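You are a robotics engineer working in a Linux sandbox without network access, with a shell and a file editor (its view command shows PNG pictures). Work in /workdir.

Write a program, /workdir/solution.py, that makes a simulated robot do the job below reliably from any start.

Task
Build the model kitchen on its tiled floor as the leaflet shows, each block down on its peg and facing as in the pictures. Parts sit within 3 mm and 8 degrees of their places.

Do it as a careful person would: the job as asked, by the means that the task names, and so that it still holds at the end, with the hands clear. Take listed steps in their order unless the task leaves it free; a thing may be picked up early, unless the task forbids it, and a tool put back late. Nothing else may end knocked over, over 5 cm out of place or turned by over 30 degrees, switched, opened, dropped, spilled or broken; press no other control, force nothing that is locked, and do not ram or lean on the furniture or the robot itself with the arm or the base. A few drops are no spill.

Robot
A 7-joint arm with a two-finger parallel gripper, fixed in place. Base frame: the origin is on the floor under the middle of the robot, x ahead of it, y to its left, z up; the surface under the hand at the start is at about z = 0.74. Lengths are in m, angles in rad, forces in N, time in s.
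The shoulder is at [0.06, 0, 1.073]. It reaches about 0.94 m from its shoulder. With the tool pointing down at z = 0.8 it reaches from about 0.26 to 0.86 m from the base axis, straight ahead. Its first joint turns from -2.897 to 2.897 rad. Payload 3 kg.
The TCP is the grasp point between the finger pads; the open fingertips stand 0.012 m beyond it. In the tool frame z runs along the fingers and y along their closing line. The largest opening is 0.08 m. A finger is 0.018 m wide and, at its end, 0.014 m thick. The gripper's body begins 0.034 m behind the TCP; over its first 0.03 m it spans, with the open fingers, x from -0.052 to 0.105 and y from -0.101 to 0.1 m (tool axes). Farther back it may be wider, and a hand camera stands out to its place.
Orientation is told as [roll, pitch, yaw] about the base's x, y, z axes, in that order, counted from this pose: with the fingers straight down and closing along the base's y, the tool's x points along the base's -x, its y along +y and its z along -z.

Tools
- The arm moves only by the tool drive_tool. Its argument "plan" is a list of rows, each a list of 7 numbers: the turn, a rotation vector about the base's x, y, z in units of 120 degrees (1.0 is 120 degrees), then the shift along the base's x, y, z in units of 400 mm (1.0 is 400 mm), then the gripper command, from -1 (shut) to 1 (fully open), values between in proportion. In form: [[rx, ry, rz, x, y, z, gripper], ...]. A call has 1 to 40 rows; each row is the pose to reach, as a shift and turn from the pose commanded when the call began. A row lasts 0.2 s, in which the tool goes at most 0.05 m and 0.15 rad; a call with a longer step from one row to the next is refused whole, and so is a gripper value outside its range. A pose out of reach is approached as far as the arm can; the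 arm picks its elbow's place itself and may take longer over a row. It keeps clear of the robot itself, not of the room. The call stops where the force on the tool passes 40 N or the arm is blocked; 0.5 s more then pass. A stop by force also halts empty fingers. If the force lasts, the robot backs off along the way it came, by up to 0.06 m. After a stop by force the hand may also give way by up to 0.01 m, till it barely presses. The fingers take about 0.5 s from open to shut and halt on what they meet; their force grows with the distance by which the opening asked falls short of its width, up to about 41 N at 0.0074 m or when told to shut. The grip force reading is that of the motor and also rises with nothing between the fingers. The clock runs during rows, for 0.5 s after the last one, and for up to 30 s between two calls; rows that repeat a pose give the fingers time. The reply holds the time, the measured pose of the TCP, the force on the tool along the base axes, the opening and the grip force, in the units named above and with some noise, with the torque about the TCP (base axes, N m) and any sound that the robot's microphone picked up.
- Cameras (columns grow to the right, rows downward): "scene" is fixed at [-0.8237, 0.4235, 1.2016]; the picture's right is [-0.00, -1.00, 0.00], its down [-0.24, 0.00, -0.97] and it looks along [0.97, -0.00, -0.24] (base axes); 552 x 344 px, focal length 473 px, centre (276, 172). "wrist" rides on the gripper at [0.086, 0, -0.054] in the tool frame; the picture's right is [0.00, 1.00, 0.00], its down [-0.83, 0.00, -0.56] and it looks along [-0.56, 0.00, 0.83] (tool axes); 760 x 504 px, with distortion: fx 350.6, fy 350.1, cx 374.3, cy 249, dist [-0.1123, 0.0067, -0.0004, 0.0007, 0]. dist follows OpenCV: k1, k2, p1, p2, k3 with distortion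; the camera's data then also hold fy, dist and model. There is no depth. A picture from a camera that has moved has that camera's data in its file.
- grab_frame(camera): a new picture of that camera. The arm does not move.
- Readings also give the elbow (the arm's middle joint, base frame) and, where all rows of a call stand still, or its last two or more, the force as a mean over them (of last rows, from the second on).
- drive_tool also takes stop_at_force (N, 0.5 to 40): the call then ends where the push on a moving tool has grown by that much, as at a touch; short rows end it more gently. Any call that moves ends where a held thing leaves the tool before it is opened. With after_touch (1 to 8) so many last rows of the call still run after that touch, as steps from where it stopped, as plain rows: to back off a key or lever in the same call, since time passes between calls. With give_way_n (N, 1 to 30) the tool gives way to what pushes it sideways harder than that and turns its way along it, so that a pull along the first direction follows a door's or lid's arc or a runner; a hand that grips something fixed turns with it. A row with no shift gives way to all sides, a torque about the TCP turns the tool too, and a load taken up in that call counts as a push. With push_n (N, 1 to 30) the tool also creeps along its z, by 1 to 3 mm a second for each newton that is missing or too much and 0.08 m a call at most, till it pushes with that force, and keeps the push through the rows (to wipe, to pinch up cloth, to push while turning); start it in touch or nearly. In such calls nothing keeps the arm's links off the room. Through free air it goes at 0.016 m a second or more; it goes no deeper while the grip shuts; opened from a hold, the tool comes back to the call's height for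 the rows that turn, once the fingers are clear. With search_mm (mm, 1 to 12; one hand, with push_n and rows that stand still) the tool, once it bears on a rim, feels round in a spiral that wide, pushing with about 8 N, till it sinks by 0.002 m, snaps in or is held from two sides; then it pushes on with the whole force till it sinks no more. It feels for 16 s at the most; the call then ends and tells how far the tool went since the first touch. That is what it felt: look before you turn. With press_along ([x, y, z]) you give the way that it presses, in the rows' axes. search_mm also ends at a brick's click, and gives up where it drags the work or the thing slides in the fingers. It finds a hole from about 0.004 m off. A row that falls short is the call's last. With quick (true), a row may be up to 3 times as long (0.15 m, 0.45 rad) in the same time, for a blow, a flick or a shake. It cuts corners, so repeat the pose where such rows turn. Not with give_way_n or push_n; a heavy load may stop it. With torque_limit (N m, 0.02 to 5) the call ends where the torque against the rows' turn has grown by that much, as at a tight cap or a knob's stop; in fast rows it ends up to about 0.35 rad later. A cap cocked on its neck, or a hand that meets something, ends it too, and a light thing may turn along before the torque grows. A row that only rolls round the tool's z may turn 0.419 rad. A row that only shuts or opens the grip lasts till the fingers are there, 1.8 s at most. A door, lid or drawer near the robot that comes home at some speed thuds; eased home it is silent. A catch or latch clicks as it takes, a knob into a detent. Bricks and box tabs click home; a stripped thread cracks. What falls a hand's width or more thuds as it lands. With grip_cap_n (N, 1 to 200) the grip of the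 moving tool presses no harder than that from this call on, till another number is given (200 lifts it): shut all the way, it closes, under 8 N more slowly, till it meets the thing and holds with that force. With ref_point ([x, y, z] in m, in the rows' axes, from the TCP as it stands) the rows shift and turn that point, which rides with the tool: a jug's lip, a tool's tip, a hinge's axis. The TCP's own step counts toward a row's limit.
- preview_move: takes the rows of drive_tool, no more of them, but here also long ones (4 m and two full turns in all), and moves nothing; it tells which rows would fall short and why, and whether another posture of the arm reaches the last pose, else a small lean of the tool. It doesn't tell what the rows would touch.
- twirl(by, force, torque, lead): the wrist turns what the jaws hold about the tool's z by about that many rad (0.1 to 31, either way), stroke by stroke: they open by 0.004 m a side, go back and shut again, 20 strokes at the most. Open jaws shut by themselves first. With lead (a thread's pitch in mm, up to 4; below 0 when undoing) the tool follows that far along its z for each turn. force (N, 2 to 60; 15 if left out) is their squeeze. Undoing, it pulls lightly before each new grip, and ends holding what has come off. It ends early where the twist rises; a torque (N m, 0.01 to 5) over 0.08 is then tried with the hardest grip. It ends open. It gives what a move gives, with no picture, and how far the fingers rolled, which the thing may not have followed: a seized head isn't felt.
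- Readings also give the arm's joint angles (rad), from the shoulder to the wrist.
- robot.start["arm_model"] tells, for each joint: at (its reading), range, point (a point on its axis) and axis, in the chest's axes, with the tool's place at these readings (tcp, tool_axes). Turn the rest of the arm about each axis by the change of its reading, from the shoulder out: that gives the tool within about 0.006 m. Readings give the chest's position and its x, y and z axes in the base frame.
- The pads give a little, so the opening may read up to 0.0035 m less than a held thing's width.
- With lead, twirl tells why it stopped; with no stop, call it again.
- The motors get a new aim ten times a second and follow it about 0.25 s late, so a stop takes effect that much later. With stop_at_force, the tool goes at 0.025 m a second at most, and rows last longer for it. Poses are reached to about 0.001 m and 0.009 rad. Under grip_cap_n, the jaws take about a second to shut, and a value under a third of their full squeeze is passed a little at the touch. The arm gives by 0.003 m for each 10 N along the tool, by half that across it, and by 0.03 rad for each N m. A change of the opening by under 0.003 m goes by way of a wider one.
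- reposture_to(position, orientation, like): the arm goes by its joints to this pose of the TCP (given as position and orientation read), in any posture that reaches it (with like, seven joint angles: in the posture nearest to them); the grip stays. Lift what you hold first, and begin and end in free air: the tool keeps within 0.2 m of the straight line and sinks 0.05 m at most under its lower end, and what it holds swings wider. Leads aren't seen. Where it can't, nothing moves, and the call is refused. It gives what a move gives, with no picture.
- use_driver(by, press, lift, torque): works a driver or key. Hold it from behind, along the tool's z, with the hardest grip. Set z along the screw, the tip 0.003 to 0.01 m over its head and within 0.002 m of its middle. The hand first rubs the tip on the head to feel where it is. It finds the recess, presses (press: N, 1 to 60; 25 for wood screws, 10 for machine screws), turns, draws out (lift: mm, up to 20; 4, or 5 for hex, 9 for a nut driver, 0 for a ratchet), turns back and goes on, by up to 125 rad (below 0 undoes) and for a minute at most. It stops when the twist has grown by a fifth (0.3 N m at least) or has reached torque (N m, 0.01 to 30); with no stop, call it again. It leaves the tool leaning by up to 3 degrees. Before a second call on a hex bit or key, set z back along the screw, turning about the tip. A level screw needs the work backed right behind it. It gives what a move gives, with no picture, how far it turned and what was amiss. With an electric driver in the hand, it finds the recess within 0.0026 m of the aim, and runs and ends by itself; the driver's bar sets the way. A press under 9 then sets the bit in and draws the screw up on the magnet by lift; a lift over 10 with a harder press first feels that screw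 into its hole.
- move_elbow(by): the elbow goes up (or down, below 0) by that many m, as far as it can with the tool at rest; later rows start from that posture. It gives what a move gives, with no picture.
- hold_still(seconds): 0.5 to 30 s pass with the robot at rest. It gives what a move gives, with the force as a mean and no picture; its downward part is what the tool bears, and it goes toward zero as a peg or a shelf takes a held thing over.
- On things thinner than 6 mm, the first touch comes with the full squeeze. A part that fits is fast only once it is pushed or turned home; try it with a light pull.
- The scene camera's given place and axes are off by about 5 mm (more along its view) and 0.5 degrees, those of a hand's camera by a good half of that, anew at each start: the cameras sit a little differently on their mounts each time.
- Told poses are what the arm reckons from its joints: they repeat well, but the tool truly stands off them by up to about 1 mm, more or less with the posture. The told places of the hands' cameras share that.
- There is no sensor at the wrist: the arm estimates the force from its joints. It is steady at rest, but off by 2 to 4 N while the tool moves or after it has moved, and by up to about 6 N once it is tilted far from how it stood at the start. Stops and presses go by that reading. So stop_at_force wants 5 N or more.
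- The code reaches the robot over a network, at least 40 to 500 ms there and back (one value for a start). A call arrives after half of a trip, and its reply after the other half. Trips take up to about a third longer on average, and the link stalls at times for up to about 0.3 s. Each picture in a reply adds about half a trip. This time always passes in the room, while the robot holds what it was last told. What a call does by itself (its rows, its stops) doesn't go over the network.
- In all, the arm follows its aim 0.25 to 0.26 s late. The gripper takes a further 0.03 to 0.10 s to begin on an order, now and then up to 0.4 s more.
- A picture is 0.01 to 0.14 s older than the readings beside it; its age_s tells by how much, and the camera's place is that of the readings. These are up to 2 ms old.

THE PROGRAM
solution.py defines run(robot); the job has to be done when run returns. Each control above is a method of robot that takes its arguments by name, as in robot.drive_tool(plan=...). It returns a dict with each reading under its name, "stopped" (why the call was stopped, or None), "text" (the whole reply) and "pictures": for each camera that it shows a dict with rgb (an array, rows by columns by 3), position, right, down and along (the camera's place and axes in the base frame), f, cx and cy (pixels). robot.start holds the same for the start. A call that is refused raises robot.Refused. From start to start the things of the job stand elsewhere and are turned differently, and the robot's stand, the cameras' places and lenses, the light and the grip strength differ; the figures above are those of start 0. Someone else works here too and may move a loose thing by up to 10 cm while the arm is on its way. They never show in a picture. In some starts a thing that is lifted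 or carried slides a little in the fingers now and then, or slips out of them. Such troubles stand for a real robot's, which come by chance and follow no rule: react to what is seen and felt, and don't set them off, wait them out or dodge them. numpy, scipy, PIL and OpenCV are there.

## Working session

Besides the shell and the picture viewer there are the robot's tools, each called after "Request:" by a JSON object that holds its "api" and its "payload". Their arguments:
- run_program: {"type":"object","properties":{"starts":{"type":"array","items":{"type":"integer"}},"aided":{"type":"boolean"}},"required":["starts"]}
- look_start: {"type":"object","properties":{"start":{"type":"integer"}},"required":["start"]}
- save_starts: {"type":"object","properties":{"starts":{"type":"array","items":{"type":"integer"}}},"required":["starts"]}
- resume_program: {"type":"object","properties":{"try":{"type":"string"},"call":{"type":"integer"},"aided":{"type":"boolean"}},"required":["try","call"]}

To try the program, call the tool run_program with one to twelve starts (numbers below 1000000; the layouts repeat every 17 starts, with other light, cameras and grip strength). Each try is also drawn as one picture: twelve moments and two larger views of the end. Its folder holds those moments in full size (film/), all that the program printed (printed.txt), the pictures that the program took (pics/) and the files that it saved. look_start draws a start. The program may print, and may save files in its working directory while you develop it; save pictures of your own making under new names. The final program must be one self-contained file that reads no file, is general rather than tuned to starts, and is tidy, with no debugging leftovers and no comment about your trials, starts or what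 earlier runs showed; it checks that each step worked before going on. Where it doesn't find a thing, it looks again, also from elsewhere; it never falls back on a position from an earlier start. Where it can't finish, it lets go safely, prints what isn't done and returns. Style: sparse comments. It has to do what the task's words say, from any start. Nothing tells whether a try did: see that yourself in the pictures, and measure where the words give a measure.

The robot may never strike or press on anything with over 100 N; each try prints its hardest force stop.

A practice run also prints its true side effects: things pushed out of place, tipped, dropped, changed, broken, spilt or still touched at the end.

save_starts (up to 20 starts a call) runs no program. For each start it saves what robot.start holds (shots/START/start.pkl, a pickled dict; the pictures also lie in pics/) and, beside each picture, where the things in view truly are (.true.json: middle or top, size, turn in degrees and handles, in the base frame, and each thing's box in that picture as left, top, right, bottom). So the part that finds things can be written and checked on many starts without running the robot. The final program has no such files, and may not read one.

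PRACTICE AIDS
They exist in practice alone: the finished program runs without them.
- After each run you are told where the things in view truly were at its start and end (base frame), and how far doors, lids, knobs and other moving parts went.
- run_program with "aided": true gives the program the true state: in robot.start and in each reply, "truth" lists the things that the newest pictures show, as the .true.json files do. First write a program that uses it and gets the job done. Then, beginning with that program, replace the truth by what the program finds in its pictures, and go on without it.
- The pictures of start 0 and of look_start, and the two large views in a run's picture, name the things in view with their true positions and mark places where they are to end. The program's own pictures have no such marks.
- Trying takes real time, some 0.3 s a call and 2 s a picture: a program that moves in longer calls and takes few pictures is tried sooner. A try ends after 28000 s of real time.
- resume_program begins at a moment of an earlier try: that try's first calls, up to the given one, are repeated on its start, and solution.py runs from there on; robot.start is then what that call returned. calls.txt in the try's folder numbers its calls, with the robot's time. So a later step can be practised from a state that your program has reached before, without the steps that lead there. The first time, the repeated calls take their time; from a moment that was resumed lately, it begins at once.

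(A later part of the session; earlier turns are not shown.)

```bash
cd /workdir; cat src/45_plan.py src/60_job.py
```

```text
# ---------------------------------------------------------------- planning moves

GRASP = np.dtype([("pose", float, (4, 4)), ("width", float), ("contact", float), ("makeshift", bool), ("by_peg", bool)])
PAD = grid(np.linspace(-8, 8, 9), [0.0], np.linspace(-5, 11.3, 12)).reshape(-1, 3) * MM
STAND_OFF, FINGER_TRAVEL = 0.06, 0.003
OPEN_GROUND = Boxes(pose(p=(0, 0, -0.1)), (1, 1, 0.1))

Move = collections.namedtuple("Move", "cost part grasp goal slot")


def grasps_on(box, rest, axes, margin, easings):
    """For each way to turn the hand: poses on one box of a block, their width and the share of a pad that touches."""
    half = box.halves[0]
    for axis, angle, flip in itertools.product(axes, np.radians(np.arange(0, 360, 15)), (1, -1)):
        y, width = flip * np.eye(3)[axis], 2 * half[axis]
        z = turn(y * angle) @ np.roll(y, 1)
        R = np.column_stack([np.cross(y, z), y, z])
        extent = np.abs(R.T) @ half
        sideways = np.linspace(-extent[0], extent[0], 2 * int(np.clip(extent[0] / 0.004, 4, 12)) + 1)
        poses = pose(R, grid(sideways, [0.0], np.arange(-extent[2] - 0.012, extent[2], 0.0005))[:, 0] @ R.T)
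        flat, far = poses.reshape(-1, 4, 4), np.flatnonzero(np.abs(z) > 0.1)
        short = (apply(flat, [(-0.009, 0, TIP), (0.009, 0, TIP)]) * np.sign(z) <= half - margin).all(1)
        palm_free = BODY.clearance(box.poses[0] @ flat, box + rest, 0.006) >= 0.006
        chosen = np.zeros(poses.shape[:2], bool)
        for faces in (far, far[:1], far[1:]) if len(far) > 1 else (far,):
            deepest = np.cumprod((palm_free & short[:, faces].all(1)).reshape(chosen.shape), axis=1).sum(1) - 1
            for less in easings:
                chosen[deepest >= less, deepest[deepest >= less] - less] = True
        poses = box.poses[0] @ poses[chosen]
        poses = poses[fingers(width, FINGER_TRAVEL).clearance(poses, rest) > margin / 3]
        if len(poses):
            yield poses, width, box.contain(apply(poses, PAD).reshape(-1, 3)).reshape(len(poses), -1).mean(1)


@functools.lru_cache(None)
def grasps_of(kind):
    """Tool poses in a block's frame: on its body, and makeshift ones on its pegs and other handles."""
    found, thin = [], kind.half.min() < 0.006
    for poses, width, contact in grasps_on(kind.body, kind.extras, np.flatnonzero(kind.half < 0.0365), 0.0016, (0, 3, 6) if thin else (0, 3, 12, 24)):
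        found += [(T, width, share, False, False) for T, share in zip(poses, contact) if share > min(0.24, 15 * kind.half.max())]
    for boxes, axes, margin in ((kind.pegs, (0, 1), -1e-6), (kind.handles, (0,), 0.0016)):
        for box in (boxes[k:k + 1] for k in range(len(boxes))):
            for poses, width, contact in grasps_on(box, kind.body.grown(-1e-5), axes, margin, (0,)):
                k = np.argmax(contact - 3 * distance(poses @ pose(p=TIP * UP), box.poses[0]))
                found += [(poses[k], width, contact[k], True, margin < 0)] * bool(contact[k] > 0.025 and (margin > 0 or poses[k, 2, 2] < -0.7))
    return np.rec.array(found, GRASP)


def stances(kind):
    """Upright, and the leans from which a block rights itself when it is let go."""
    leans = np.minimum(0.55 * np.arctan(kind.half[1::-1] / np.ptp(kind.boxes.corners()[:, 2]) * (3 if kind is TAP else 2)), 0.35)
    return [np.eye(3)] + [turn(sign * lean * axis) for lean, axis in zip(leans, np.eye(3)) for sign in (-1, 1) if lean > 0.14]


def skewed(T, skew):
    return pose(turn_z(skew) @ T[..., :3, :3], T[..., :3, 3])


def across(width, skew):
    """The opening that takes in a block of this width when the hand comes askew."""
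    return width / math.cos(skew) + 0.018 * math.tan(abs(skew))


def crowding(tools, width, obstacles):
    """How tight it is for the hand to come to these poses, shut and lift; inf where it can't."""
    gaps = np.tile([0.015, 0.006], (len(tools), 1))
    free = np.ones(len(tools), bool)
    for back, lift in ((0, 0), (0.025, 0), (STAND_OFF, 0), (0, 0.025), (0, 0.05)):
        for k, (shape, least) in enumerate(((BODY, 0.003), (fingers(width, FINGER_TRAVEL), 0.0008))):
            if free.any():
                gaps[free, k] = np.minimum(gaps[free, k], shape.clearance(shifted(backed(tools[free], back), lift * UP), obstacles, 0.015))
                free &= gaps[:, k] > least
    return np.where(free, (1 - gaps / (0.015, 0.006)) ** 2 @ (2.0, 0.6), np.inf)


def cheapest(costs, grasps, each):
    """The indices of the cheapest few grasps for every way that the hand may be turned."""
    order = np.argsort(costs)[:np.isfinite(costs).sum()]
    ways = np.rint(grasps.pose[order, :3, :3] * 50).reshape(-1, 9) @ np.sqrt(np.arange(2, 11)) + grasps.width[order]
    return np.array([i for way in np.unique(ways) for i in order[ways == way][:each]], int)


class Planner:
    def __init__(self, arm, scene):
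        self.arm, self.scene, self.failures, self.safe = arm, scene, [], {}

    def strain(self, tools, obstacles):
        """How near to its limits the arm comes at these poses and just before them; inf where it doesn't reach."""
        slack, gap = self.arm.room(np.concatenate([tools, backed(tools, STAND_OFF), shifted(tools, 0.04 * UP)]), obstacles)
        slack, gap = slack.reshape(3, -1).min(0), gap.reshape(3, -1).min(0)
        cost = np.where((slack > 0.04) & (gap > 0), np.maximum(1 - slack / 0.3, 0) ** 2, np.inf)
        for T in self.failures:
            cost += 1.5 * ((distance(tools, T) < 0.02) & (np.abs(tools[:, :3, :3] - T[:3, :3]).max((1, 2)) < 0.15))
        return cost

    def costs(self, kind, poses, grasps, obstacles, reach=True, skew=0.0):
        """For each pose of a block and each grasp: the cost of taking the block from there, or of leaving it there."""
        tools = skewed(poses[:, None] @ grasps.pose, skew)
        tilt = np.arccos(np.clip(-tools[..., 2, 2], -1, 1))
        lever = np.linalg.norm(tools[..., :2, 3] - poses[:, None, :2, 3], axis=2)
        cost = ((1 - grasps.contact) ** 2 + 0.8 * tilt ** 2 + 0.3 * (grasps.width > 0.065) + grasps.makeshift * (1 + 3 * tilt)
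                + (5 + 4e5 * kind.half.prod()) * lever / np.sqrt(grasps.contact))
        cost[(tilt > 1.25) | grasps.by_peg & (poses[:, 2:3, 2] < 0.94)] = np.inf
        if skew:
            cost[(lever > 0.025) | (grasps.width > 0.055) | grasps.makeshift] = np.inf
        gaps = np.array([kind.boxes.clearance(shifted(poses, lift * UP), obstacles, 0.0) for lift in (0, 0.02, 0.05)])
        cost[gaps.min(0) < np.maximum(gaps[0], -0.004) - 0.004] = np.inf
        for width in np.unique(grasps.width):
            among = np.isfinite(cost) & (grasps.width == width)
            cost[among] += crowding(tools[among], across(width, skew), obstacles)
        among = np.isfinite(cost)
        if reach and among.any():
            cost[among] += self.strain(tools[among], obstacles)
        return cost

    def slot_costs(self, slot, obstacles):
        """The poses that fill a slot, and the grasps' costs there; they are higher where the camera won't see the foot."""
        kind, grasps = slot.kind, grasps_of(slot.kind)
        goals = self.scene.place(slot) @ kind.likenesses
        costs = self.costs(kind, goals, grasps, obstacles)
        costs[:, grasps.makeshift & ((kind is not ISLAND) | (grasps.pose[:, 2, 2] > -0.99))] = np.inf
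        rim = face_points(kind.half, 2, -1, np.linspace(-1, 1, 5))
        rim = apply(goals[0], rim + 0.001 * np.sign(rim) * (1, 1, -2) + 0.003 * UP)
        hiding = obstacles + kind.boxes.moved(goals[0])
        for goal, row in zip(goals, costs):
            chosen = cheapest(row, grasps, 8)
            seen = np.array([(~hiding.hide((goal @ grasps.pose[i] @ self.arm.camera)[:3, 3], rim)).sum() for i in chosen])
            row[np.setdiff1d(np.arange(len(row)), chosen)] += 1.0
            row[chosen] += np.maximum(1 - seen / 5, 0)
        return goals, costs

    def free_poses(self, part, R, obstacles, aims):
        """Poses on flat free ground, turned in many ways, for a block that is to lie as R has it."""
        bench, kind = self.scene.bench, part.kind
        places = apply(bench.frame, grid(np.arange(-0.6, 0.6, 0.01), np.arange(-0.15, 0.25, 0.01), [0.0]).reshape(-1, 3))
        places = places[bench.table.grown((-0.075, -0.075, 1)).contain(places)]
        away = np.linalg.norm((places - self.arm.chain.shoulder)[:, :2], axis=1)
        places, awkward = places[np.abs(away - 0.55) < 0.24], 20 * np.maximum(np.abs(away - 0.55) - 0.07, 0)[np.abs(away - 0.55) < 0.24] ** 2
        half, ground, chosen = np.abs(R) @ kind.half, bench.level(places), []
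        places[:, 2] = ground + half[2]
        raised = Boxes(pose(p=(0, 0, 0.02)), half + (0, 0, 0.018))
        standing = obstacles[~np.isin(obstacles.halves[:, 0], (FLOOR.halves[0, 0], WORK_MAT.halves[0, 0], bench.table.halves[0, 0]))]
        for yaw in heading(bench.floor) + np.arange(12) * math.pi / 6:
            poses = pose(turn_z(yaw), places)
            rim = apply(poses, face_points(half + 0.007, 2, 0, np.linspace(-1, 1, 4)))
            flat = (bench.level(rim.reshape(-1, 3)).reshape(len(poses), -1) == ground[:, None]).all(1)
            gap = np.full(len(poses), -1.0)
            gap[flat] = raised.clearance(poses[flat], standing, 0.07)
            for aim, pull, count, apart in aims:
                cost = np.where(gap > 0.008, awkward - 12 * gap + pull * np.linalg.norm((places - aim)[:, :2], axis=1), np.inf)
                for _ in range(count):
                    k = cost.argmin()
                    if np.isfinite(cost[k]):
                        chosen.append(poses[k] @ pose(R))
                        cost[np.linalg.norm(places - places[k], axis=1) < apart] = np.inf
        return np.unique(np.reshape(chosen, (-1, 4, 4)), axis=0)

    def set_aside(self, part, grasps, taking, R, keep_clear, aims, further):
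        """The best move to a free place; `further` gives the cost of going on from each of such places."""
        obstacles = self.scene.obstacles(part)
        poses = self.free_poses(part, R, obstacles + keep_clear, aims) if len(grasps) else []
        if not len(poses):
            return Move(np.inf, part, None, None, None)
        costs = taking + self.costs(part.kind, poses, grasps, obstacles) + distance(poses, part.T)[:, None] * (1.5 + 15 * grasps.by_peg)
        possible = np.isfinite(costs).any(1)
        if possible.any():
            costs[possible] += further(poses[possible])[:, None]
        i, j = np.unravel_index(costs.argmin(), costs.shape)
        return Move(costs[i, j], part, grasps[j], poses[i], None)

    def takings(self, part):
        """The grasps' costs for taking a block. One that is out of reach is taken askew, and turns as the fingers shut."""
        obstacles = self.scene.obstacles(part)
        for part.skew in (0.0, 0.25, -0.25, 0.5, -0.5):
            costs = self.costs(part.kind, part.T[None], grasps_of(part.kind), obstacles, skew=part.skew)[0]
            if np.isfinite(costs).any() or not np.isfinite(self.costs(part.kind, part.T[None], grasps_of(part.kind), obstacles, False)).any():
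                break
        return costs

    @functools.lru_cache(None)
    def standing(self, kind):
        """For each stance of a block, the grasps' costs for leaving it thus on open ground."""
        poses = np.array([pose(R, np.abs(R[2]) @ kind.half * UP) for R in stances(kind)])
        return self.costs(kind, poses, grasps_of(kind), OPEN_GROUND, False) + 2 * (poses[:, 2:3, 2] < 1)

    def staging(self, part, slot, taking, keep_clear=Boxes()):
        """The best move that stands a block up where it can be taken for its slot."""
        scene, kind, grasps = self.scene, part.kind, grasps_of(part.kind)
        goals, leaving = self.slot_costs(slot, scene.bench.fixtures() + scene.kitchen(slot))
        last, later, due = cheapest(leaving.min(0), grasps, 2), scene.obstacles(part) + scene.kitchen(slot), not len(keep_clear)

        def further(poses):
            poses = np.array([laid_flat(kind, T, scene.bench) for T in poses])
            carrying = distance(poses, goals[0])[:, None] * (1.5 + 25 * due * grasps.by_peg[last])
            return (self.costs(kind, poses, grasps[last], later) + leaving.min(0)[last] + carrying).min(1, initial=np.inf)

        aims = [(part.centre, 1.5, 4, 0.09), (goals[0][:3, 3], 1.5, 2, 0.09)]
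        if grasps.by_peg[taking.argmin()]:
            aims.append((part.centre, 20.0, 6, 0.03))
        if due and grasps.by_peg[last].any():
            aims.append((goals[0][:3, 3], 20.0, 8, 0.025))
        for R, standing in zip(stances(kind), self.standing(kind)):
            first = cheapest(taking + standing, grasps, 3)
            move = self.set_aside(part, grasps[first], taking[first], R, keep_clear + kind.body.moved(goals[0]), aims, further)
            if np.isfinite(move.cost):
                break
        return move

    def shifting(self, part, grasps, taking, keep_clear):
        """The best move to a place where a block lies so that it can be stood up, or at least nearer to that."""
        kind, obstacles, moves = part.kind, self.scene.obstacles(part), []
        standing = self.standing(kind).min(0)
        for up in np.vstack([np.eye(3), -np.eye(3)]):
            R = next(Q for Q in QUARTER_TURNS if Q[2] @ up > 0.5)
            half, now = np.abs(R) @ kind.half, up @ part.T[2, :3]
            if up[2] > 0.5 or (half[2] < 3 * half.min() and kind not in (TAP, SCALE)) or now > 0.7:
                lying = self.costs(kind, pose(R, half * UP)[None], grasps_of(kind), OPEN_GROUND, False)[0]
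                then = cheapest(lying + standing, grasps_of(kind), 1)

                def further(poses):
                    costs = self.costs(kind, poses, grasps_of(kind)[then], obstacles) + standing[then]
                    return costs.min(1, initial=12 - 3 * up[2]) + 3 * (up[2] < 0.5)

                moves.append(self.set_aside(part, grasps, taking, R, keep_clear, [(part.centre, 0.5, 6, 0.1)], further))
        return min(moves, key=lambda move: move.cost)

    def aside(self, part, keep_clear, depth=2):
        """A move that takes a block out of the way, or else one that frees it."""
        taking, grasps = self.takings(part), grasps_of(part.kind)
        if not np.isfinite(taking).any():
            return self.freeing(part, part.T, depth - 1) if depth else None
        slot = [slot for slot in self.scene.open_slots() if slot.kind is part.kind][0]
        keep_clear = keep_clear + self.scene.kitchen().grown(0.03)
        move = self.staging(part, slot, taking, keep_clear)
        if not np.isfinite(move.cost):
            first = cheapest(taking, grasps, 4)
            move = self.shifting(part, grasps[first], taking[first], keep_clear + part.kind.body.moved(part.T).grown(0.02))
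        return move if np.isfinite(move.cost) else None

    def freeing(self, part, T, depth=2):
        """A move of one of the loose blocks that keep the hand from this block at this pose."""
        scene, kind = self.scene, part.kind
        costs = self.costs(kind, T[None], grasps_of(kind), scene.bench.fixtures() + solids(scene.built()))[0]
        chosen = cheapest(costs, grasps_of(kind), 6)
        near = [other for other in scene.loose() if other is not part and distance(other.T, T) < 0.3]
        if not len(chosen) or not near:
            return None
        blocks = np.array([~np.isfinite(self.costs(kind, T[None], grasps_of(kind)[chosen], other.boxes, False)[0]) for other in near])
        order = np.argsort(costs[chosen] + 3 * blocks.sum(0))
        for k in dict.fromkeys(k for column in blocks.T[order] for k in np.flatnonzero(column)):
            move = self.aside(near[k], kind.body.moved(T).grown(0.1), depth)
            if move:
                return move
        return None

    def towards(self, part, slot):
        """The next move that brings a block into its slot or nearer to that, or None."""
        grasps, taking = grasps_of(part.kind), self.takings(part)
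        goals, leaving = self.slot_costs(slot, self.scene.obstacles(part))
        if not np.isfinite(leaving).any():
            return self.freeing(part, goals[0])
        if not np.isfinite(taking).any():
            return self.freeing(part, part.T)
        costs = taking + leaving + distance(part.T, goals[0]) * (1.5 + 25 * grasps.by_peg) + (np.inf if part.skew else 0)
        i, j = np.unravel_index(costs.argmin(), costs.shape)
        move = Move(costs[i, j], part, grasps[j], goals[i], slot)
        if move.cost > leaving.min() + 3 + 2 * part.moves:
            staged = self.staging(part, slot, taking)
            if staged.cost + 1 + 2 * part.moves < move.cost:
                move = staged
        return move if np.isfinite(move.cost) else self.aside(part, Boxes())

    def endangered(self, part):
        """Whether the kitchen, as it grows, would keep the hand from this block."""
        scene = self.scene
        slot = [slot for slot in scene.open_slots() if slot.kind is part.kind][-1]
        if slot is scene.open_slots()[0] or distance(part.T, scene.bench.floor) > 0.35:
            return False
        now, later = (self.costs(part.kind, part.T[None], grasps_of(part.kind), scene.bench.fixtures() + kitchen).min()
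                      for kitchen in (solids(scene.built()), scene.kitchen(slot)))
        return later > now + 2

    def rescue(self):
        """A move that takes an endangered block to a safe place, or None if there is no need."""
        for part in self.scene.loose():
            if part not in self.safe or distance(part.T, self.safe[part]) > 0.01:
                move = self.aside(part, part.boxes) if part.moves < 3 and self.endangered(part) else None
                if move:
                    return move
                self.safe[part] = part.T
        return None


# ---------------------------------------------------------------- the job

HOVER, ABOVE_PEG = 0.018, 0.009
IN_HAND = np.array([0.003, 0.0005, 0.003, 0.004, 0.06, 0.004])


class Builder:
    """`held` is the block in the hand, and `hold` its pose in the tool's frame."""

    def __init__(self, robot):
        self.arm, self.scene = Arm(robot), Scene()
        self.scout, self.planner = Scout(self.arm, self.scene), Planner(self.arm, self.scene)
        self.held, self.hold, self.grasp = None, None, None

    def build(self):
        self.scout.find_bench()
        mishaps = 0
        for _ in range(250):
            try:
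                if self.held:
                    self.set_down()
                elif self.scout.amiss:
                    self.scout.recover()
                elif self.scene.open_slots():
                    self.advance(self.scene.open_slots()[0])
                elif self.scout.check_kitchen():
                    return
            except Mishap as mishap:
                print(f"Trying again: {mishap}.")
                mishaps += 1
                if mishaps > 25:
                    break
                self.back_off()
        raise Unfinished("too much went wrong")

    def advance(self, slot):
        """Inspects a block or moves one, whichever is next needed to fill the slot."""
        scene, planner = self.scene, self.planner
        if not any(part.kind is slot.kind for part in scene.loose()):
            if self.scout.surveys > 5:
                raise Unfinished(f"the {slot.kind.name} was not found")
            return self.scout.update(self.scout.survey(), *WHOLE_BENCH)
        move = planner.rescue()
        for part in sorted((part for part in scene.loose() if part.kind is slot.kind), key=lambda part: distance(part.T, scene.place(slot))):
            if not move and not part.inspected:
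                return self.scout.inspect(part)
            if not move and part.rivals and part.inspections < 2:
                move = planner.aside(part, part.boxes.grown(0.03))
            move = move or planner.towards(part, slot)
        if not move:
            raise Unfinished(f"no way was found to bring the {slot.kind.name} to its place")
        if not move.part.inspected:
            return self.scout.inspect(move.part)
        self.take(move.part, move.grasp)
        self.put(move.goal, move.slot)

    def travel(self, target, opening):
        if not self.arm.travel(target, self.scene.obstacles(), opening):
            self.planner.failures.append(target)
            self.check_grip()
            raise Mishap("the arm did not get where it was sent")

    def opening(self, tool, width, obstacles, most):
        """As wide an opening round a block as the things beside it allow."""
        poses = backed(tool, np.array([0, 0.02, 0.04])[:, None])
        openings = np.minimum(width + np.arange(2 * FINGER_TRAVEL, most + MM, 0.002), WIDEST)
        gaps = np.array([fingers(opening).clearance(poses, obstacles).min() for opening in openings])
        return openings[np.flatnonzero(gaps >= np.minimum(gaps[0] - 0.0003, (openings - width) / 2))[-1]]

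    def take(self, part, grasp):
        arm, scene = self.arm, self.scene
        planned, widest = skewed(part.T @ grasp.pose, part.skew), across(grasp.width, part.skew)
        opening = self.opening(planned, widest, scene.obstacles(part), 0.012 if grasp.by_peg else 0.022)
        self.travel(backed(planned, STAND_OFF), opening)
        view = arm.look()
        self.scout.track(part, view)
        self.scout.watch(view, part.centre)
        tool = skewed(part.T @ grasp.pose, part.skew)
        if distance(tool, planned) > 0.006 or angle_between(tool, planned) > 0.12:
            raise Mishap(f"the {part.kind.name} lies otherwise than it seemed")
        ground = fingers(opening).clearance(tool[None], scene.bench.fixtures())[0]
        tool = shifted(tool, (0.003 if grasp.by_peg else np.clip(0.0012 - ground, 0, 0.002)) * UP)
        arm.follow([backed(tool, STAND_OFF - 0.005)])
        if not (arm.creep(backed(tool, 0.004), 0.004) and arm.creep(tool, 0.002)) or grasp.by_peg and not arm.touch(0.007):
            self.planner.failures.append(tool)
            arm.follow([backed(arm.T, STAND_OFF)], 0.01)
            self.scout.lose(part, "could not be reached")
        arm.set_grip(0.0)
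        if not max(grasp.width - 0.004, 0.001) < arm.width < widest + 0.002:
            arm.set_grip(opening)
            arm.follow([backed(arm.T, STAND_OFF)], 0.01)
            self.scout.lose(part, "was not gripped")
        scene.parts.remove(part)
        part.moves, part.views = part.moves + 1, []
        self.held, self.hold, self.grasp = part, inverse(grasp.pose), grasp
        arm.follow([shifted(arm.T, (0.012 if grasp.by_peg else 0.025) * UP)], 0.008)
        self.check_hold(loose=bool(part.skew or grasp.makeshift))

    def check_grip(self):
        arm, part = self.arm, self.held
        if part and arm.width < max(self.grasp.width - 0.0055, 0.001):
            self.held, arm.load = None, Boxes()
            self.scout.amiss.append(apply(arm.T, self.hold[:3, 3]))
            raise Mishap(f"the {part.kind.name} slipped out of the fingers")

    def check_hold(self, loose=False):
        """Measures how the block sits in the fingers. Returns the picture."""
        self.check_grip()
        arm, outline, view = self.arm, self.held.kind.outline, self.arm.look()
        tool = view.told @ inverse(arm.camera)
        views, others = [view.within(tool)], self.scene.others().grown(0.001).moved(inverse(tool))

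        def refined(T):
            T = fit(outline, T, views, others, (12, 8, 5, 3, 2), SNUG if loose else IN_HAND)
            return agreement(outline, T, views, others)[0], T

        share, T = agreement(outline, self.hold, views, others)[0] + 0.02, self.hold
        for enough, margin, xs, zs, angles in ((0.95, 0, (-3, 0, 3), (-3, 0, 3), [0]), (0.6, 0.08, range(-12, 13, 6), range(-6, 19, 6), np.arange(-3, 4) / 5)):
            if share < enough:
                steps = grid(np.multiply(xs, MM), [0], np.multiply(zs, MM), [0], angles, [0]).reshape(-1, 6)
                other = max((refined(twisted(self.hold, step, np.zeros(3))) for step in steps), key=lambda pair: pair[0])
                share, T = other if other[0] > share + margin else (share, T)
        self.hold, self.share = T, share
        arm.load = self.held.kind.boxes.moved(T)
        return view

    def hover_pose(self, goal):
        """A tool pose a little above the goal, and aside from it where that gives more room."""
        shape, obstacles, tool = self.arm.shape(), self.scene.obstacles(), goal @ inverse(self.hold)
        offsets = grid((-12, -6, -3, 0, 3, 6, 12), (-24, -12, 0, 12, 24), [0]).reshape(-1, 3) * MM @ goal[:3, :3].T

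        def gaps(shifts, cap):
            return shape.clearance(shifted(tool, shifts.reshape(-1, 3)), obstacles, cap).reshape(len(offsets), -1).min(1)

        coming = gaps(offsets[:, None] + np.outer((HOVER, 0.04, 0.08, 0.14), UP), 0.01)
        sliding = gaps(offsets[:, None] * np.array([0.35, 0.7, 1])[:, None] + ABOVE_PEG * UP, 0.003)
        return shifted(tool, offsets[np.argmax(coming + 3 * sliding - 0.15 * np.linalg.norm(offsets, axis=1))] + HOVER * UP)

    def put(self, goal, slot):
        arm, scene, part = self.arm, self.scene, self.held
        for attempt in range(4):
            if attempt:
                arm.follow([shifted(arm.T, ABOVE_PEG * UP), self.hover_pose(goal)], 0.005)
            else:
                self.travel(self.hover_pose(goal), 0.0)
            view = self.check_hold()
            self.scout.watch(view, goal[:3, 3], arm.load.moved(arm.T))
            if slot:
                places = self.scout.locate(slot, view, arm.load.moved(arm.T)) @ part.kind.likenesses
                goal = min(places, key=lambda T: angle_between(T, goal))
            if self.lower(goal, feel=slot is not None and attempt > 1):
                return self.release(goal, slot)
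            self.check_grip()
            if not slot:
                scene.unknown += part.kind.body.moved(goal).grown(0.01)
                self.scout.amiss.append(goal[:3, 3])
                break
        self.planner.failures.append(goal @ self.grasp.pose)
        raise Mishap(f"the {part.kind.name} did not go down")

    def lower(self, goal, feel):
        """Lowers the block until it bears; True if it is down where it should be."""
        arm, tool = self.arm, goal @ inverse(self.hold)
        above = shifted(tool, ABOVE_PEG * UP)
        aside = (apply(arm.T, self.hold[:3, 3]) - goal[:3, 3]) * (1, 1, 0)
        if not (arm.creep(shifted(above, aside), 0.003) and arm.creep(above, 0.003)):
            return False
        arm.settle(above, apply(self.hold, -self.held.kind.half * UP))
        for _ in range(3):
            before = arm.T[2, 3]
            touched = arm.touch(before - tool[2, 3] + 0.005)
            if not touched or arm.T[2, 3] < tool[2, 3] + 0.0012 or arm.T[2, 3] > before - 0.0004:
                break
        if feel and arm.T[2, 3] > tool[2, 3] + 0.0025:
            arm.feel_for_hole()
        self.check_grip()
        return arm.T[2, 3] < tool[2, 3] + 0.0025

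    def release(self, goal, slot):
        arm, scene, part = self.arm, self.scene, self.held
        part.T, part.inspected = goal, not part.rivals
        arm.set_grip(self.opening(arm.T, arm.width, scene.obstacles(), 0.012))
        self.held, arm.load = None, Boxes()
        scene.parts.append(part)
        arm.follow([backed(arm.T, 0.01), backed(arm.T, STAND_OFF)], 0.012)
        view = arm.look()
        if slot is None:
            return self.scout.track(part, view)
        scene.parts.remove(part)
        T, share, off = self.scout.misfit(part, slot, view)
        scene.parts.append(part)
        if share < 0.3:
            self.scout.lose(part, "did not stay in its place")
        if off > 0.004:
            part.T = T
            raise Mishap(f"the {part.kind.name} does not sit right")
        part.T, part.slot = scene.place(slot), slot

    def set_down(self):
        """Puts the block in the hand on any free place."""
        arm, part = self.arm, self.held
        self.check_hold()
        part.T = arm.T @ self.hold
        grasps = np.rec.array([(inverse(self.hold), self.grasp.width, self.grasp.contact, False, False)], GRASP)
        move = self.planner.shifting(part, grasps, np.zeros(1), self.scene.kitchen())
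        if not np.isfinite(move.cost):
            grasps.pose[0] = self.grasp.pose
            move = self.planner.shifting(part, grasps, np.zeros(1), self.scene.kitchen())
        if not np.isfinite(move.cost):
            raise Unfinished(f"no free place was found for the {part.kind.name}")
        self.put(move.goal, None)

    def back_off(self):
        self.arm.creep(shifted(self.arm.T, 0.03 * UP), 0.005)

    def leave(self):
        """Lets go of what is still held, where it bears on something, and takes the hand clear."""
        arm = self.arm
        if self.held:
            arm.touch(0.3)
            arm.set_grip(min(arm.width + 0.012, WIDEST))
            arm.follow([backed(arm.T, STAND_OFF)], 0.012)
        self.scout.keep_high(BENCH_HEIGHT + 0.06)


def run(robot):
    builder = Builder(robot)
    try:
        builder.build()
        print("The kitchen is built.")
    except (Unfinished, Mishap, robot.Refused) as reason:
        print(f"Stopped: {reason}. Not in place: {', '.join(slot.kind.name for slot in builder.scene.open_slots())}.")
    builder.leave()
```

```bash
cd /workdir; cat src/50_scout.py; cat src/28_kinds.py
```

```text
# ---------------------------------------------------------------- looking

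WHOLE_BENCH = (-0.72, -0.24), (0.78, 0.42)
SURVEY = (((0.08, 0.02, 0.3), (0.3, 0.08), 1.3), ((0.22, 0.14, 0.35), (0.24, 0.18), 0), ((0.44, 0.14, 0.35), (0.45, 0.18), 0),
          ((0.6, 0.0, 0.33), (0.42, 0.06), -1.2), ((0.44, -0.17, 0.33), (0.46, 0.0), 0), ((0.22, -0.19, 0.33), (0.24, -0.02), 0))
FACES = list(itertools.product(range(3), (-1, 1)))


class Scout:
    """Takes the pictures that keep the scene up to date. `amiss` lists the spots that want a new look."""

    def __init__(self, arm, scene):
        self.arm, self.scene, self.amiss, self.surveys = arm, scene, [], 0

    def keep_high(self, level):
        """Keeps the hand above the tallest block, wherever that may stand."""
        arm = self.arm
        self.scene.unknown = Boxes(pose(p=(0, 0, level)), (2, 2, 0.15))
        lowest = apply(arm.T, hand(arm.grip).corners())[:, 2].min()
        if lowest < level + 0.17:
            arm.follow([shifted(arm.T, (level + 0.17 - lowest) * UP)])
        arm.grip = WIDEST

    def look_from_any(self, poses):
        """A picture from the first of these poses that the arm can get to, or None."""
        arm, obstacles = self.arm, self.scene.obstacles()
        slack, gap = arm.room(poses, obstacles)
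        for T in poses[(slack > 0.1) & (gap > 0) & (hand(WIDEST).clearance(poses, obstacles) > 0.018)][:8]:
            if arm.travel(T, obstacles, WIDEST):
                return arm.look()
        return None

    def look_from(self, frame, eye, target, bearing):
        """A picture from as near to the wanted place as the arm can get."""
        arm, eye, target = self.arm, apply(frame, eye), apply(frame, target)
        pull, swing, rise = grid(np.arange(-0.06, 0.25, 0.02), np.arange(-1.2, 1.3, 0.3), (0, 0.025, 0.05)).reshape(-1, 3).T
        eyes = eye + pull[:, None] * unit((arm.chain.shoulder - eye) * (1, 1, 0)) + rise[:, None] * UP
        poses = arm.aimed(eyes, target, heading(frame) + bearing + swing)
        return self.look_from_any(poses[np.argsort(np.abs(pull) + 0.06 * np.abs(swing) + rise)]) or arm.look()

    def find_bench(self):
        arm, scene = self.arm, self.scene
        level, bearing = BENCH_HEIGHT - TABLE_LEVEL, arm.chain.bearing(arm.T)
        self.keep_high(level + MAT_LEVEL)
        for swing in (0, -0.5, 0.5, -1.0, 1.0, -1.5, 1.5):
            frame = pose(turn_z(np.clip(bearing + swing, -1.7, 1.7)), (*arm.chain.shoulder[:2], level))
            floor, clarity = find_floor(self.look_from(frame, (0.40, 0, 0.42), (0.49, 0, 0), 0), level)
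            if clarity > 0.15:
                break
        else:
            raise Unfinished("the tiled floor was not found")
        facing = floor @ pose(turn_z(math.pi * (floor[:3, 1] @ (floor[:3, 3] - arm.chain.shoulder) < 0)))
        views = [self.look_from(facing, eye, (0, 0, 0), bearing) for eye, bearing in
                 (((0.17, 0, 0.27), math.pi), ((-0.17, 0, 0.27), 0), ((0, -0.05, 0.28), math.pi / 2), ((0, -0.16, 0.24), math.pi / 2))]
        floor, mount = calibrate(views, floor)
        arm.adopt(views, mount, floor_grey(views, floor))
        scene.bench = bench = Bench(views, floor, arm.chain.shoulder)
        views.append(self.look_from(bench.frame, (0, 0.0, 0.3), (0, 0.29, 0.08), math.pi / 2))
        bench.find_leaflet(views[3:])
        views += self.survey()
        bench.find_surroundings(views)
        self.update(views, *WHOLE_BENCH)
        if scene.missing():
            self.update(self.survey(), *WHOLE_BENCH)

    def survey(self):
        """Pictures of the whole bench, from other places each time."""
        frame = self.scene.bench.frame
        shift = 0.05 * min(self.surveys, 1) * np.array([math.cos(2.4 * self.surveys), math.sin(2.4 * self.surveys), 0])
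        self.surveys += 1
        self.keep_high(frame[2, 3])
        views = [self.look_from(frame, shift + (0, 0.08, 0.33), (0, 0.13, 0), math.pi / 2)]
        for side, (eye, target, swing) in itertools.product((-1, 1), SURVEY):
            views.append(self.look_from(frame, shift + np.multiply(eye, (side, 1, 1)), (side * target[0], target[1], 0), math.pi / 2 - side * swing))
        return views

    def recover(self):
        """Looks round the spot where something is amiss, and over the whole bench if a block stays missing."""
        frame, spot = self.scene.bench.frame, self.amiss[-1]
        x, y, _ = apply(inverse(frame), spot)
        self.keep_high(frame[2, 3])
        views = [self.look_from(frame, (x + dx, min(y + dy, 0.16), 0.3), (x, y, 0), math.pi / 2 + swing)
                 for dx, dy, swing in ((-0.16, 0, -1.0), (-0.06, -0.14, 0), (0.06, -0.14, 0), (0.16, 0, 1.0), (0, 0.07, 0))]
        self.amiss = [other for other in self.amiss if np.linalg.norm(other - spot) > 0.1]
        self.update(views, np.maximum((x - 0.24, y - 0.24), WHOLE_BENCH[0]), np.minimum((x + 0.24, y + 0.24), WHOLE_BENCH[1]))
        if self.scene.missing() and not self.amiss:
            self.update(self.survey(), *WHOLE_BENCH)

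    def update(self, views, low, high):
        """Drops the blocks that are no longer where they were, and searches a part of the bench for the missing ones."""
        scene, bench = self.scene, self.scene.bench
        scene.parts = [part for part in scene.parts if not self.absent(part, views)]
        kinds = [kind for kind in scene.missing() if kind not in SMALL]
        found = Search(bench, views, low, high).find(kinds, scene.parts) if kinds else []
        scene.parts += found
        for part in found:
            near = nearest_views(views, part.centre, 8)
            part.T = refit(part, near[:6], scene.occluders(part), bench)[0]
            orient(part, near, scene.occluders(part), close=False)
            part.views = near[1::-1]
        for kind in SMALL:
            if kind in scene.missing():
                spots = leftovers(bench, views, scene.parts, low, high, 0.012)
                fits = [find_small(kind, spot, bench, views, scene.parts) for spot in spots[:4]]
                scene.parts += [part for rating, part in sorted(fits, key=lambda pair: -pair[0])[:1] if rating > 0.95]
        scene.unknown = Boxes()

    def absent(self, part, views, held=Boxes()):
        outline, others = part.kind.outline, self.scene.occluders(part) + held
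        views = nearest_views(views, part.centre, 3)
        share, amount = agreement(outline, fit(outline, part.T, views, others, (5, 3, 2), 1.5 * TIGHT), views, others)
        return amount > 0.15 * outline.size * len(views) and share < (0.2 if part.slot else 0.3)

    def lose(self, part, why):
        self.scene.parts.remove(part)
        self.amiss.append(part.centre)
        raise Mishap(f"the {part.kind.name} {why}")

    def watch(self, view, spot, held=Boxes()):
        """Checks that the loose blocks round a spot are still where they were."""
        for part in self.scene.loose():
            if np.linalg.norm(part.centre - spot) < 0.16 and self.absent(part, [view], held):
                self.lose(part, "is no longer where it was")

    def track(self, part, view):
        """Refines a block's pose on a close picture."""
        outline, others, bench = part.kind.outline, self.scene.occluders(part), self.scene.bench
        if len(outline.visible(view, part.T, others)[0]) < 0.1 * outline.size:
            return
        T, share = refit(part, [view], others, bench)
        unmoved = agreement(outline, fit(outline, part.T, [view], others, (5, 3, 2), TIGHT), [view], others)[0]
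        if max(share, unmoved) < 0.4:
            self.lose(part, "is not where it was")
        if share > unmoved + 0.1:
            part.T, part.views = T, []
        part.views = part.views[-2:] + [view]
        part.T = refit(part, part.views, others, bench)[0]

    def close_look(self, part, views):
        """A close picture of the faces that may be the block's front and have not been seen well, or None."""
        arm, kind, others = self.arm, part.kind, self.scene.occluders(part)
        normals = np.array([sign * part.T[:3, axis] for axis, sign in FACES])
        points = np.array([apply(part.T, face_points(kind.half, axis, sign, (-0.7, 0, 0.7))) for axis, sign in FACES])

        def quality(eye):
            sight = eye - points.mean(1)
            shown = 1 - others.hide(eye, points.reshape(-1, 3)).reshape(6, -1).mean(1)
            return np.clip(((unit(sight) * normals).sum(1) - 0.22) / 0.3, 0, 1) * shown ** 2 / np.maximum(np.linalg.norm(sight, axis=1), 0.15)

        fronts = np.array([-(part.T @ Q)[:3, 1] for Q in [np.eye(4)] + part.rivals])
        wanted = np.where((normals @ fronts.T > 0.9).any(1), 1.0, 0.25) / (1 + 0.6 * sum(quality(view.eye) for view in views))
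        away, elevation, azimuth = grid((0.15, 0.19, 0.24, 0.3), np.radians((26, 36, 48, 62)), np.arange(16) * math.pi / 8).reshape(-1, 3).T
        eyes = part.centre - away[:, None] * np.column_stack([np.cos(elevation) * np.cos(azimuth), np.cos(elevation) * np.sin(azimuth), -np.sin(elevation)])
        poses = arm.aimed(eyes, part.centre, azimuth)
        gains = np.array([quality(eye) @ wanted for eye in eyes]) * (1 - 0.04 * np.abs(arm.chain.split(poses)[0] - arm.chain.split(arm.T)[0]))
        for view in views:
            gains *= np.minimum(np.linalg.norm(eyes - view.eye, axis=1) / 0.1, 1)
        return self.look_from_any(poses[np.argsort(-gains)][:(gains > 0).sum()])

    def inspect(self, part):
        """Takes close pictures of a block until it is plain how it lies, or no further picture helps."""
        scene, views = self.scene, []
        part.inspections += 1
        while len(views) < 6:
            view = self.close_look(part, views)
            if view is None:
                break
            views.append(view)
            others = scene.occluders(part)
            if part.kind not in SMALL or len(views) > 3:
                self.track(part, view)
                orient(part, [view], others, close=True)
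            elif len(views) == 3:
                part.T, share = refind_small(part, scene.bench, views, [other for other in scene.parts if other is not part])
                if share < 0.35:
                    self.lose(part, "is not where it was")
                part.ways, part.views = Part(part.kind, part.T).ways, list(views)
                orient(part, views, others, close=True)
            else:
                continue
            if not part.rivals:
                break
        part.inspected = True

    def locate(self, slot, view, hiding):
        """A slot's pose as one picture shows it, by the kitchen round it and by the block below."""
        scene, floor = self.scene, self.scene.bench.floor
        others = hiding + solids(scene.loose())
        outline = Outline(FLOOR + solids(scene.built()).moved(inverse(floor)), 0.003, TILE_LINES)
        outline = outline.near(slot.T[:3, 3] - slot.kind.half * UP, 0.13)
        seen = fit(outline, floor, [view], others, (7, 5, 3, 2), np.repeat([0.0015, 0.005], 3))
        share, amount = agreement(outline, seen, [view], others)
        if share < 0.25 and amount > 60:
            self.amiss.append(floor[:3, 3])
            raise Mishap("the kitchen is not where it was")
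        if slot.on is None:
            return seen @ slot.T
        others += solids(part for part in scene.built() if part.slot is not slot.on)
        below = fit(slot.on.kind.outline, seen @ slot.on.T, [view], others, (3, 2, 2), np.array([3e-4, 3e-4, 1e-4, 1e-3, 1e-3, 0.01]))
        return below @ inverse(slot.on.T) @ slot.T

    def misfit(self, part, slot, view):
        """A block's pose near its slot, how well the picture bears that out, and how far its edges are off."""
        kind, others = part.kind, self.scene.occluders(part)
        place = self.locate(slot, view, part.boxes)
        place = min(place @ kind.likenesses, key=lambda T: angle_between(T, part.T))
        T = fit(kind.outline, place, [view], others, (8, 5, 3, 2), np.repeat([0.0015, 0.03], 3))
        seen = kind.outline.points[kind.outline.visible(view, T, others)[0]]
        return T, agreement(kind.outline, T, [view], others)[0], np.linalg.norm(apply(T, seen) - apply(place, seen), axis=1).max(initial=0)

    def check_kitchen(self):
        """Looks over the finished kitchen; True if every block is still in its place."""
        scene = self.scene
        self.keep_high(scene.bench.frame[2, 3])
        views = [self.look_from(scene.bench.floor, (x, -0.13, 0.27), (0.2 * x, 0.02, 0.05), math.pi / 2 + 4 * x) for x in (-0.13, 0, 0.13)]
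        scene.unknown = Boxes()
        for part in scene.built():
            if self.absent(part, views):
                self.lose(part, "has left its place")
        return True


# ---------------------------------------------------------------- the blocks and their places (sizes in mm)

QUARTER_TURNS = np.rint(Rotation.create_group("O").as_matrix())
CREAM, WHITE, BLACK = (-0.02, -0.02, 0.36), (-0.035, 0.03, 0.5), (-0.04, 0.07, -0.85)


class Pattern:
    """Marks on one face of a block: printed ones that change its brightness, or pegs, which change its hue."""

    def __init__(self, half, lean, marks, raised, trust):
        R = turn([lean, 0, 0])
        self.half, self.raised, self.trust = np.abs(R.T) @ half, raised, trust
        self.frame, self.marks = pose(R, R[:, 2] * self.half[2]), np.array(marks) * (MM, MM, MM, MM, 1)

    def measure(self, T, view, others):
        """How strongly the marks show if the block lies thus (1: as printed), and the spread of that figure."""
        frame = T @ self.frame
        eye = apply(inverse(frame), view.eye)
        sight = unit(eye)
        if sight[2] < 0.22:
            return None
        pixel = np.linalg.norm(eye) / view.focal[0] / np.sqrt(1 - sight[:2] ** 2)
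        inner = self.half[:2] - 0.6 * MM - 1.3 * pixel
        axes = [np.linspace(-r, r, max(3, int(2 * r / max(step, 0.5 * MM)))) for r, step in zip(inner, pixel)]
        points = apply(frame, grid(*axes, [0.0]).reshape(-1, 3))
        uv = view.project(points)
        seen = view.shows(uv) & ~others.hide(view.eye, points)
        if inner.min() < 2 * MM or seen.mean() < 0.3:
            return None
        shift = -self.raised * 0.7 * PEG_HEIGHT * MM * sight[:2] / sight[2]
        spans = [[special.ndtr((axis - mark[2 * k] - shift[k]) / blur) - special.ndtr((axis - mark[2 * k + 1] - shift[k]) / blur)
                  for k, (axis, blur) in enumerate(zip(axes, np.hypot(pixel, 0.4 * MM)))] for mark in self.marks]
        model = sum(mark[4] * np.outer(*span) for mark, span in zip(self.marks, spans)).ravel()
        colours = view.colours(uv)
        actual = tint(colours) @ (1, -1, 0) if self.raised else np.log(colours @ (0.6, 0.3, 0.1) + 6)
        actual = actual * (-1 if self.raised and np.median(tint(colours)[:, 1]) < -0.6 else 1)
        shading = np.polynomial.legendre.legvander2d(*(grid(*axes) / inner).reshape(-1, 2).T, (2, 2 if self.raised else 4))[seen]
        both = np.column_stack([model, actual])[seen]
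        model, actual = (both - shading @ np.linalg.lstsq(shading, both, rcond=1e-4)[0]).T
        power = model @ model + 1e-9
        strength = model @ actual / power
        return strength, 2.7 * np.std(actual - np.clip(strength, 0, 1.5) * model) / math.sqrt(power)

    def evidence(self, T, view, others):
        """The log odds that the marks are there."""
        strength, spread = self.measure(T, view, others) or (0.0, 100.0)
        there, absent = spread ** 2 + 0.3 ** 2, spread ** 2 + 0.08 ** 2
        strength = np.clip(strength, 0.0, 1.3 + spread)
        odds = 0.5 * ((strength - 0.04) ** 2 / absent - (strength - 1) ** 2 / there + math.log(absent / there))
        return self.trust * math.asinh(odds / self.trust)


class Kind:
    """A kind of block. Its frame lies in the middle of its body, with the front towards -y.

    The sizes are given from its foot. Marks are rectangles (from, to, from, to, change of log brightness)."""

    def __init__(self, name, size, colour, extras=(), front=(), top=(), holes=((0, 0, 15, 15),), likenesses=1, tubes=(), handles=Boxes()):
        self.name, self.colour = name, np.float32(colour)
        self.half = np.array(size) * MM / 2
        self.boxes = Boxes.spanning([block(*size[:2], 0, size[2]), *extras]).moved(pose(p=-self.half * UP))
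        self.body, self.extras = self.boxes[:1], self.boxes[1:]
        panels = [[(x, y, size[2] / 2) for x, y in ((a, c), (b, c), (b, d), (a, d))] for a, b, c, d, dark in top if dark < -1]
        self.plain = Outline(self.body, 0.003)
        self.outline = Outline(self.boxes, 0.002, [(panel[k - 1], panel[k], UP, False) for panel in panels for k in range(4)])
        if tubes:
            tubes = [(np.subtract(a, self.half * UP / MM), np.subtract(b, self.half * UP / MM), r) for a, b, r in tubes]
            circle = turn_z(np.linspace(0, 2 * math.pi, 17))[:, 0]
            rims = [(b + r * u, b + r * v, UP, False) for _, b, r in tubes if r > 5 for u, v in zip(circle, circle[1:])]
            self.outline = Outline(self.body, 0.0015, rims, tubes, self.extras.grown(-0.6 * MM))
        self.pegs = self.extras[[span[5] - span[4] == PEG_HEIGHT for span in extras] or slice(0)]
        self.handles = handles.moved(pose(p=-self.half * UP))
        self.likenesses = pose(turn_z(np.arange(likenesses) * 2 * math.pi / likenesses))
        front = [(a, b, c - size[2] / 2, d - size[2] / 2, dark) for a, b, c, d, dark in front]
        foot = [(x - w / 2, x + w / 2, -y - d / 2, -y + d / 2, -0.5) for x, y, w, d in holes]
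        pegs = [(*span[:4], 0.3) for span in extras if span[5] - span[4] == PEG_HEIGHT]
        self.patterns = [Pattern(self.half, *face) for face in ((math.pi / 2, front, False, 6), (0, top, False, 6),
                                                                (0, pegs, True, 6), (math.pi, foot, False, 1.5)) if face[1]]

    def probes(self):
        """Points inside the block and just outside of it, with weights that add up to 1 and to -1."""
        cells = grid(*[np.arange(-0.0385, 0.04, 0.0035)] * 3).reshape(-1, 3)
        extras = apply(self.extras.poses, grid(*[(-0.6, 0, 0.6)] * 3).reshape(-1, 3) * self.extras.halves[:, None]).reshape(-1, 3)
        groups = [cells[self.body.contain(cells) & ~self.body.grown(-0.004).contain(cells)], extras[::2],
                  cells[self.boxes.grown(0.0062).contain(cells) & ~self.boxes.grown(0.0027).contain(cells)][::3]]
        return np.vstack(groups), np.concatenate([np.full(len(g), w / len(g)) for g, w in zip(groups, (0.6, 0.4, -1))])

    def turns(self, within):
        """The quarter turns that leave the body's shape as it is, to within so much."""
        return QUARTER_TURNS[np.abs(np.abs(QUARTER_TURNS) @ self.half - self.half).max(1) <= within / 2 + 1e-9]


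def line(half, level, width=1.0, dark=-0.9):
    return -half, half, level - width / 2, level + width / 2, dark


def door(level, dark):
    return [line(16, level - 2.5, 1, dark), line(20, level, 0.5, dark), line(16, level + 2.5, 1, dark)]


WIDE = Kind("wide drawer", (72, 40, 52), CREAM, [peg(52)], [line(28, 48.7, 0.7), line(35, 25.7, 0.4), line(28, 22.3, 0.7)])
LOW = Kind("low drawer", (40, 40, 33), CREAM, [peg(33)], [line(15, 29.5, dark=-0.6), line(19, 5, 0.4, -0.5)])
HOB = Kind("hob", (72, 40, 10), WHITE, [peg(10, 0, 13, 30, 6)], top=[(-28.7, 28.7, -18.5, 3.9, -1.2)])
SPLASHBACK = Kind("splashback", (72, 14, 34), (-0.1, -0.77, 0.1), [peg(34, 0, 0, 30, 6)], holes=[(0, 0, 31, 7)], likenesses=2)
HOOD = Kind("hood", (58, 22, 36), (-0.05, 0.05, 0.3), [block(20, 16, 36, 50, y=3)],
            [line(22, 7.5), line(22, 28)] + [(x - w, x + w, 7.5, 28, -0.9) for x, w in ((-21.5, 0.5), (0, 1), (21.5, 0.5))], holes=[(0, 4, 31, 7)])
OVEN = Kind("oven", (40, 40, 70), (0.0, 0.02, 0.05), [peg(70)],
            [line(18, 67, 2), line(15.5, 47.2, 23.5), line(18, 28.3, 2.5), line(15.5, 12, 18)])
COFFEE = Kind("coffee machine", (40, 40, 70), BLACK, [peg(70)],
              [line(15, 52.2, 22.5, 0.8), line(3, 57.7, 11.5, -0.8), line(19, 31.5, 11, 0.6), line(18, 34, 3, -0.6)])
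CUPBOARD = Kind("cupboard", (40, 40, 44), CREAM, front=[line(15, 3.5, dark=-0.4)])
LARDER = Kind("larder", (40, 40, 147), CREAM, front=door(68, -0.8))
FRIDGE = Kind("fridge", (40, 40, 147), (-0.2, 0.15, 0.1), front=door(58.5, -0.55))
ISLAND = Kind("island unit", (50, 46, 51), (0.0, -0.01, -0.45), [peg(51)], [line(24, z, 0.6, -0.35) for z in (4.5, 20, 35.5)])
ISLAND_TOP = Kind("island top", (158, 54, 11), WHITE, [peg(11, -50, 4.5), peg(11, 47, -15, 7, 7)],
                  top=[(32.5, 62, -3.5, 18.5, -0.4)], holes=[(x, 0, 15, 15) for x in (-51, 0, 51)])
SCALE = Kind("scale", (24, 24, 10), (-0.04, 0.05, -1.0), [block(15, 15, 10, 16)], likenesses=4, tubes=[((0, 0, 10), (0, 0, 16), 9.2)],
             handles=join(Boxes.spanning(block(18.4, 8, 10, 16)).moved(pose(turn_z(k * math.pi / 8))) for k in range(8)))
SPOUT = [(0, 0, 11.5), (0, 0, 27), (0, 3, 29.3), (0, 12, 30), (0, 14.3, 28), (0, 14.3, 23.5)]
TAP = Kind("tap", (13.7, 13.7, 11.5), (-0.02, 0.02, -0.1), [block(3.5, 3.5, 11.5, 30), block(3.5, 15, 28, 31.5, y=7.5), block(3, 3, 23.5, 30, y=14.3)],
           holes=[(0, 0, 8, 8)], tubes=[(a, b, 1.8) for a, b in zip(SPOUT, SPOUT[1:])], handles=Boxes.spanning(block(3.6, 13, 17, 32, y=3.5)))
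SMALL = (SCALE, TAP)


class Slot:
    """A place in the kitchen, in the floor's frame, and the slot whose peg it sits on."""

    def __init__(self, kind, x, y, on=None):
        self.kind, self.on = kind, on
        foot = np.zeros(3) if on is None else on.T[:3, 3] + on.kind.half * UP
        self.T = pose(p=foot + (x * MM, y * MM, kind.half[2]))


def leaflet_steps():
    lows = [Slot(LOW, x, ROW) for x in (-36.5, 77.5)]
    wide = Slot(WIDE, MIDDLE, ROW)
    hob = Slot(HOB, 0, 0, wide)
    splashback = Slot(SPLASHBACK, 0, 13, hob)
    machines = [Slot(OVEN, 0, 0, lows[0]), Slot(COFFEE, 0, 0, lows[1])]
    units = [Slot(ISLAND, ISLAND_MIDDLE + x, ISLAND_ROW) for x in (-51, 0, 51)]
    top = Slot(ISLAND_TOP, 0, 0, units[1])
    return [wide, *lows, hob, splashback, Slot(HOOD, 0, -4, splashback), *machines, *(Slot(CUPBOARD, 0, 0, slot) for slot in machines),
            Slot(FRIDGE, -77.5, ROW), Slot(LARDER, -118.5, ROW), Slot(LARDER, 118.5, ROW), *units, top,
            Slot(TAP, 47, -15, top), Slot(SCALE, -50, 4.5, top)]
```

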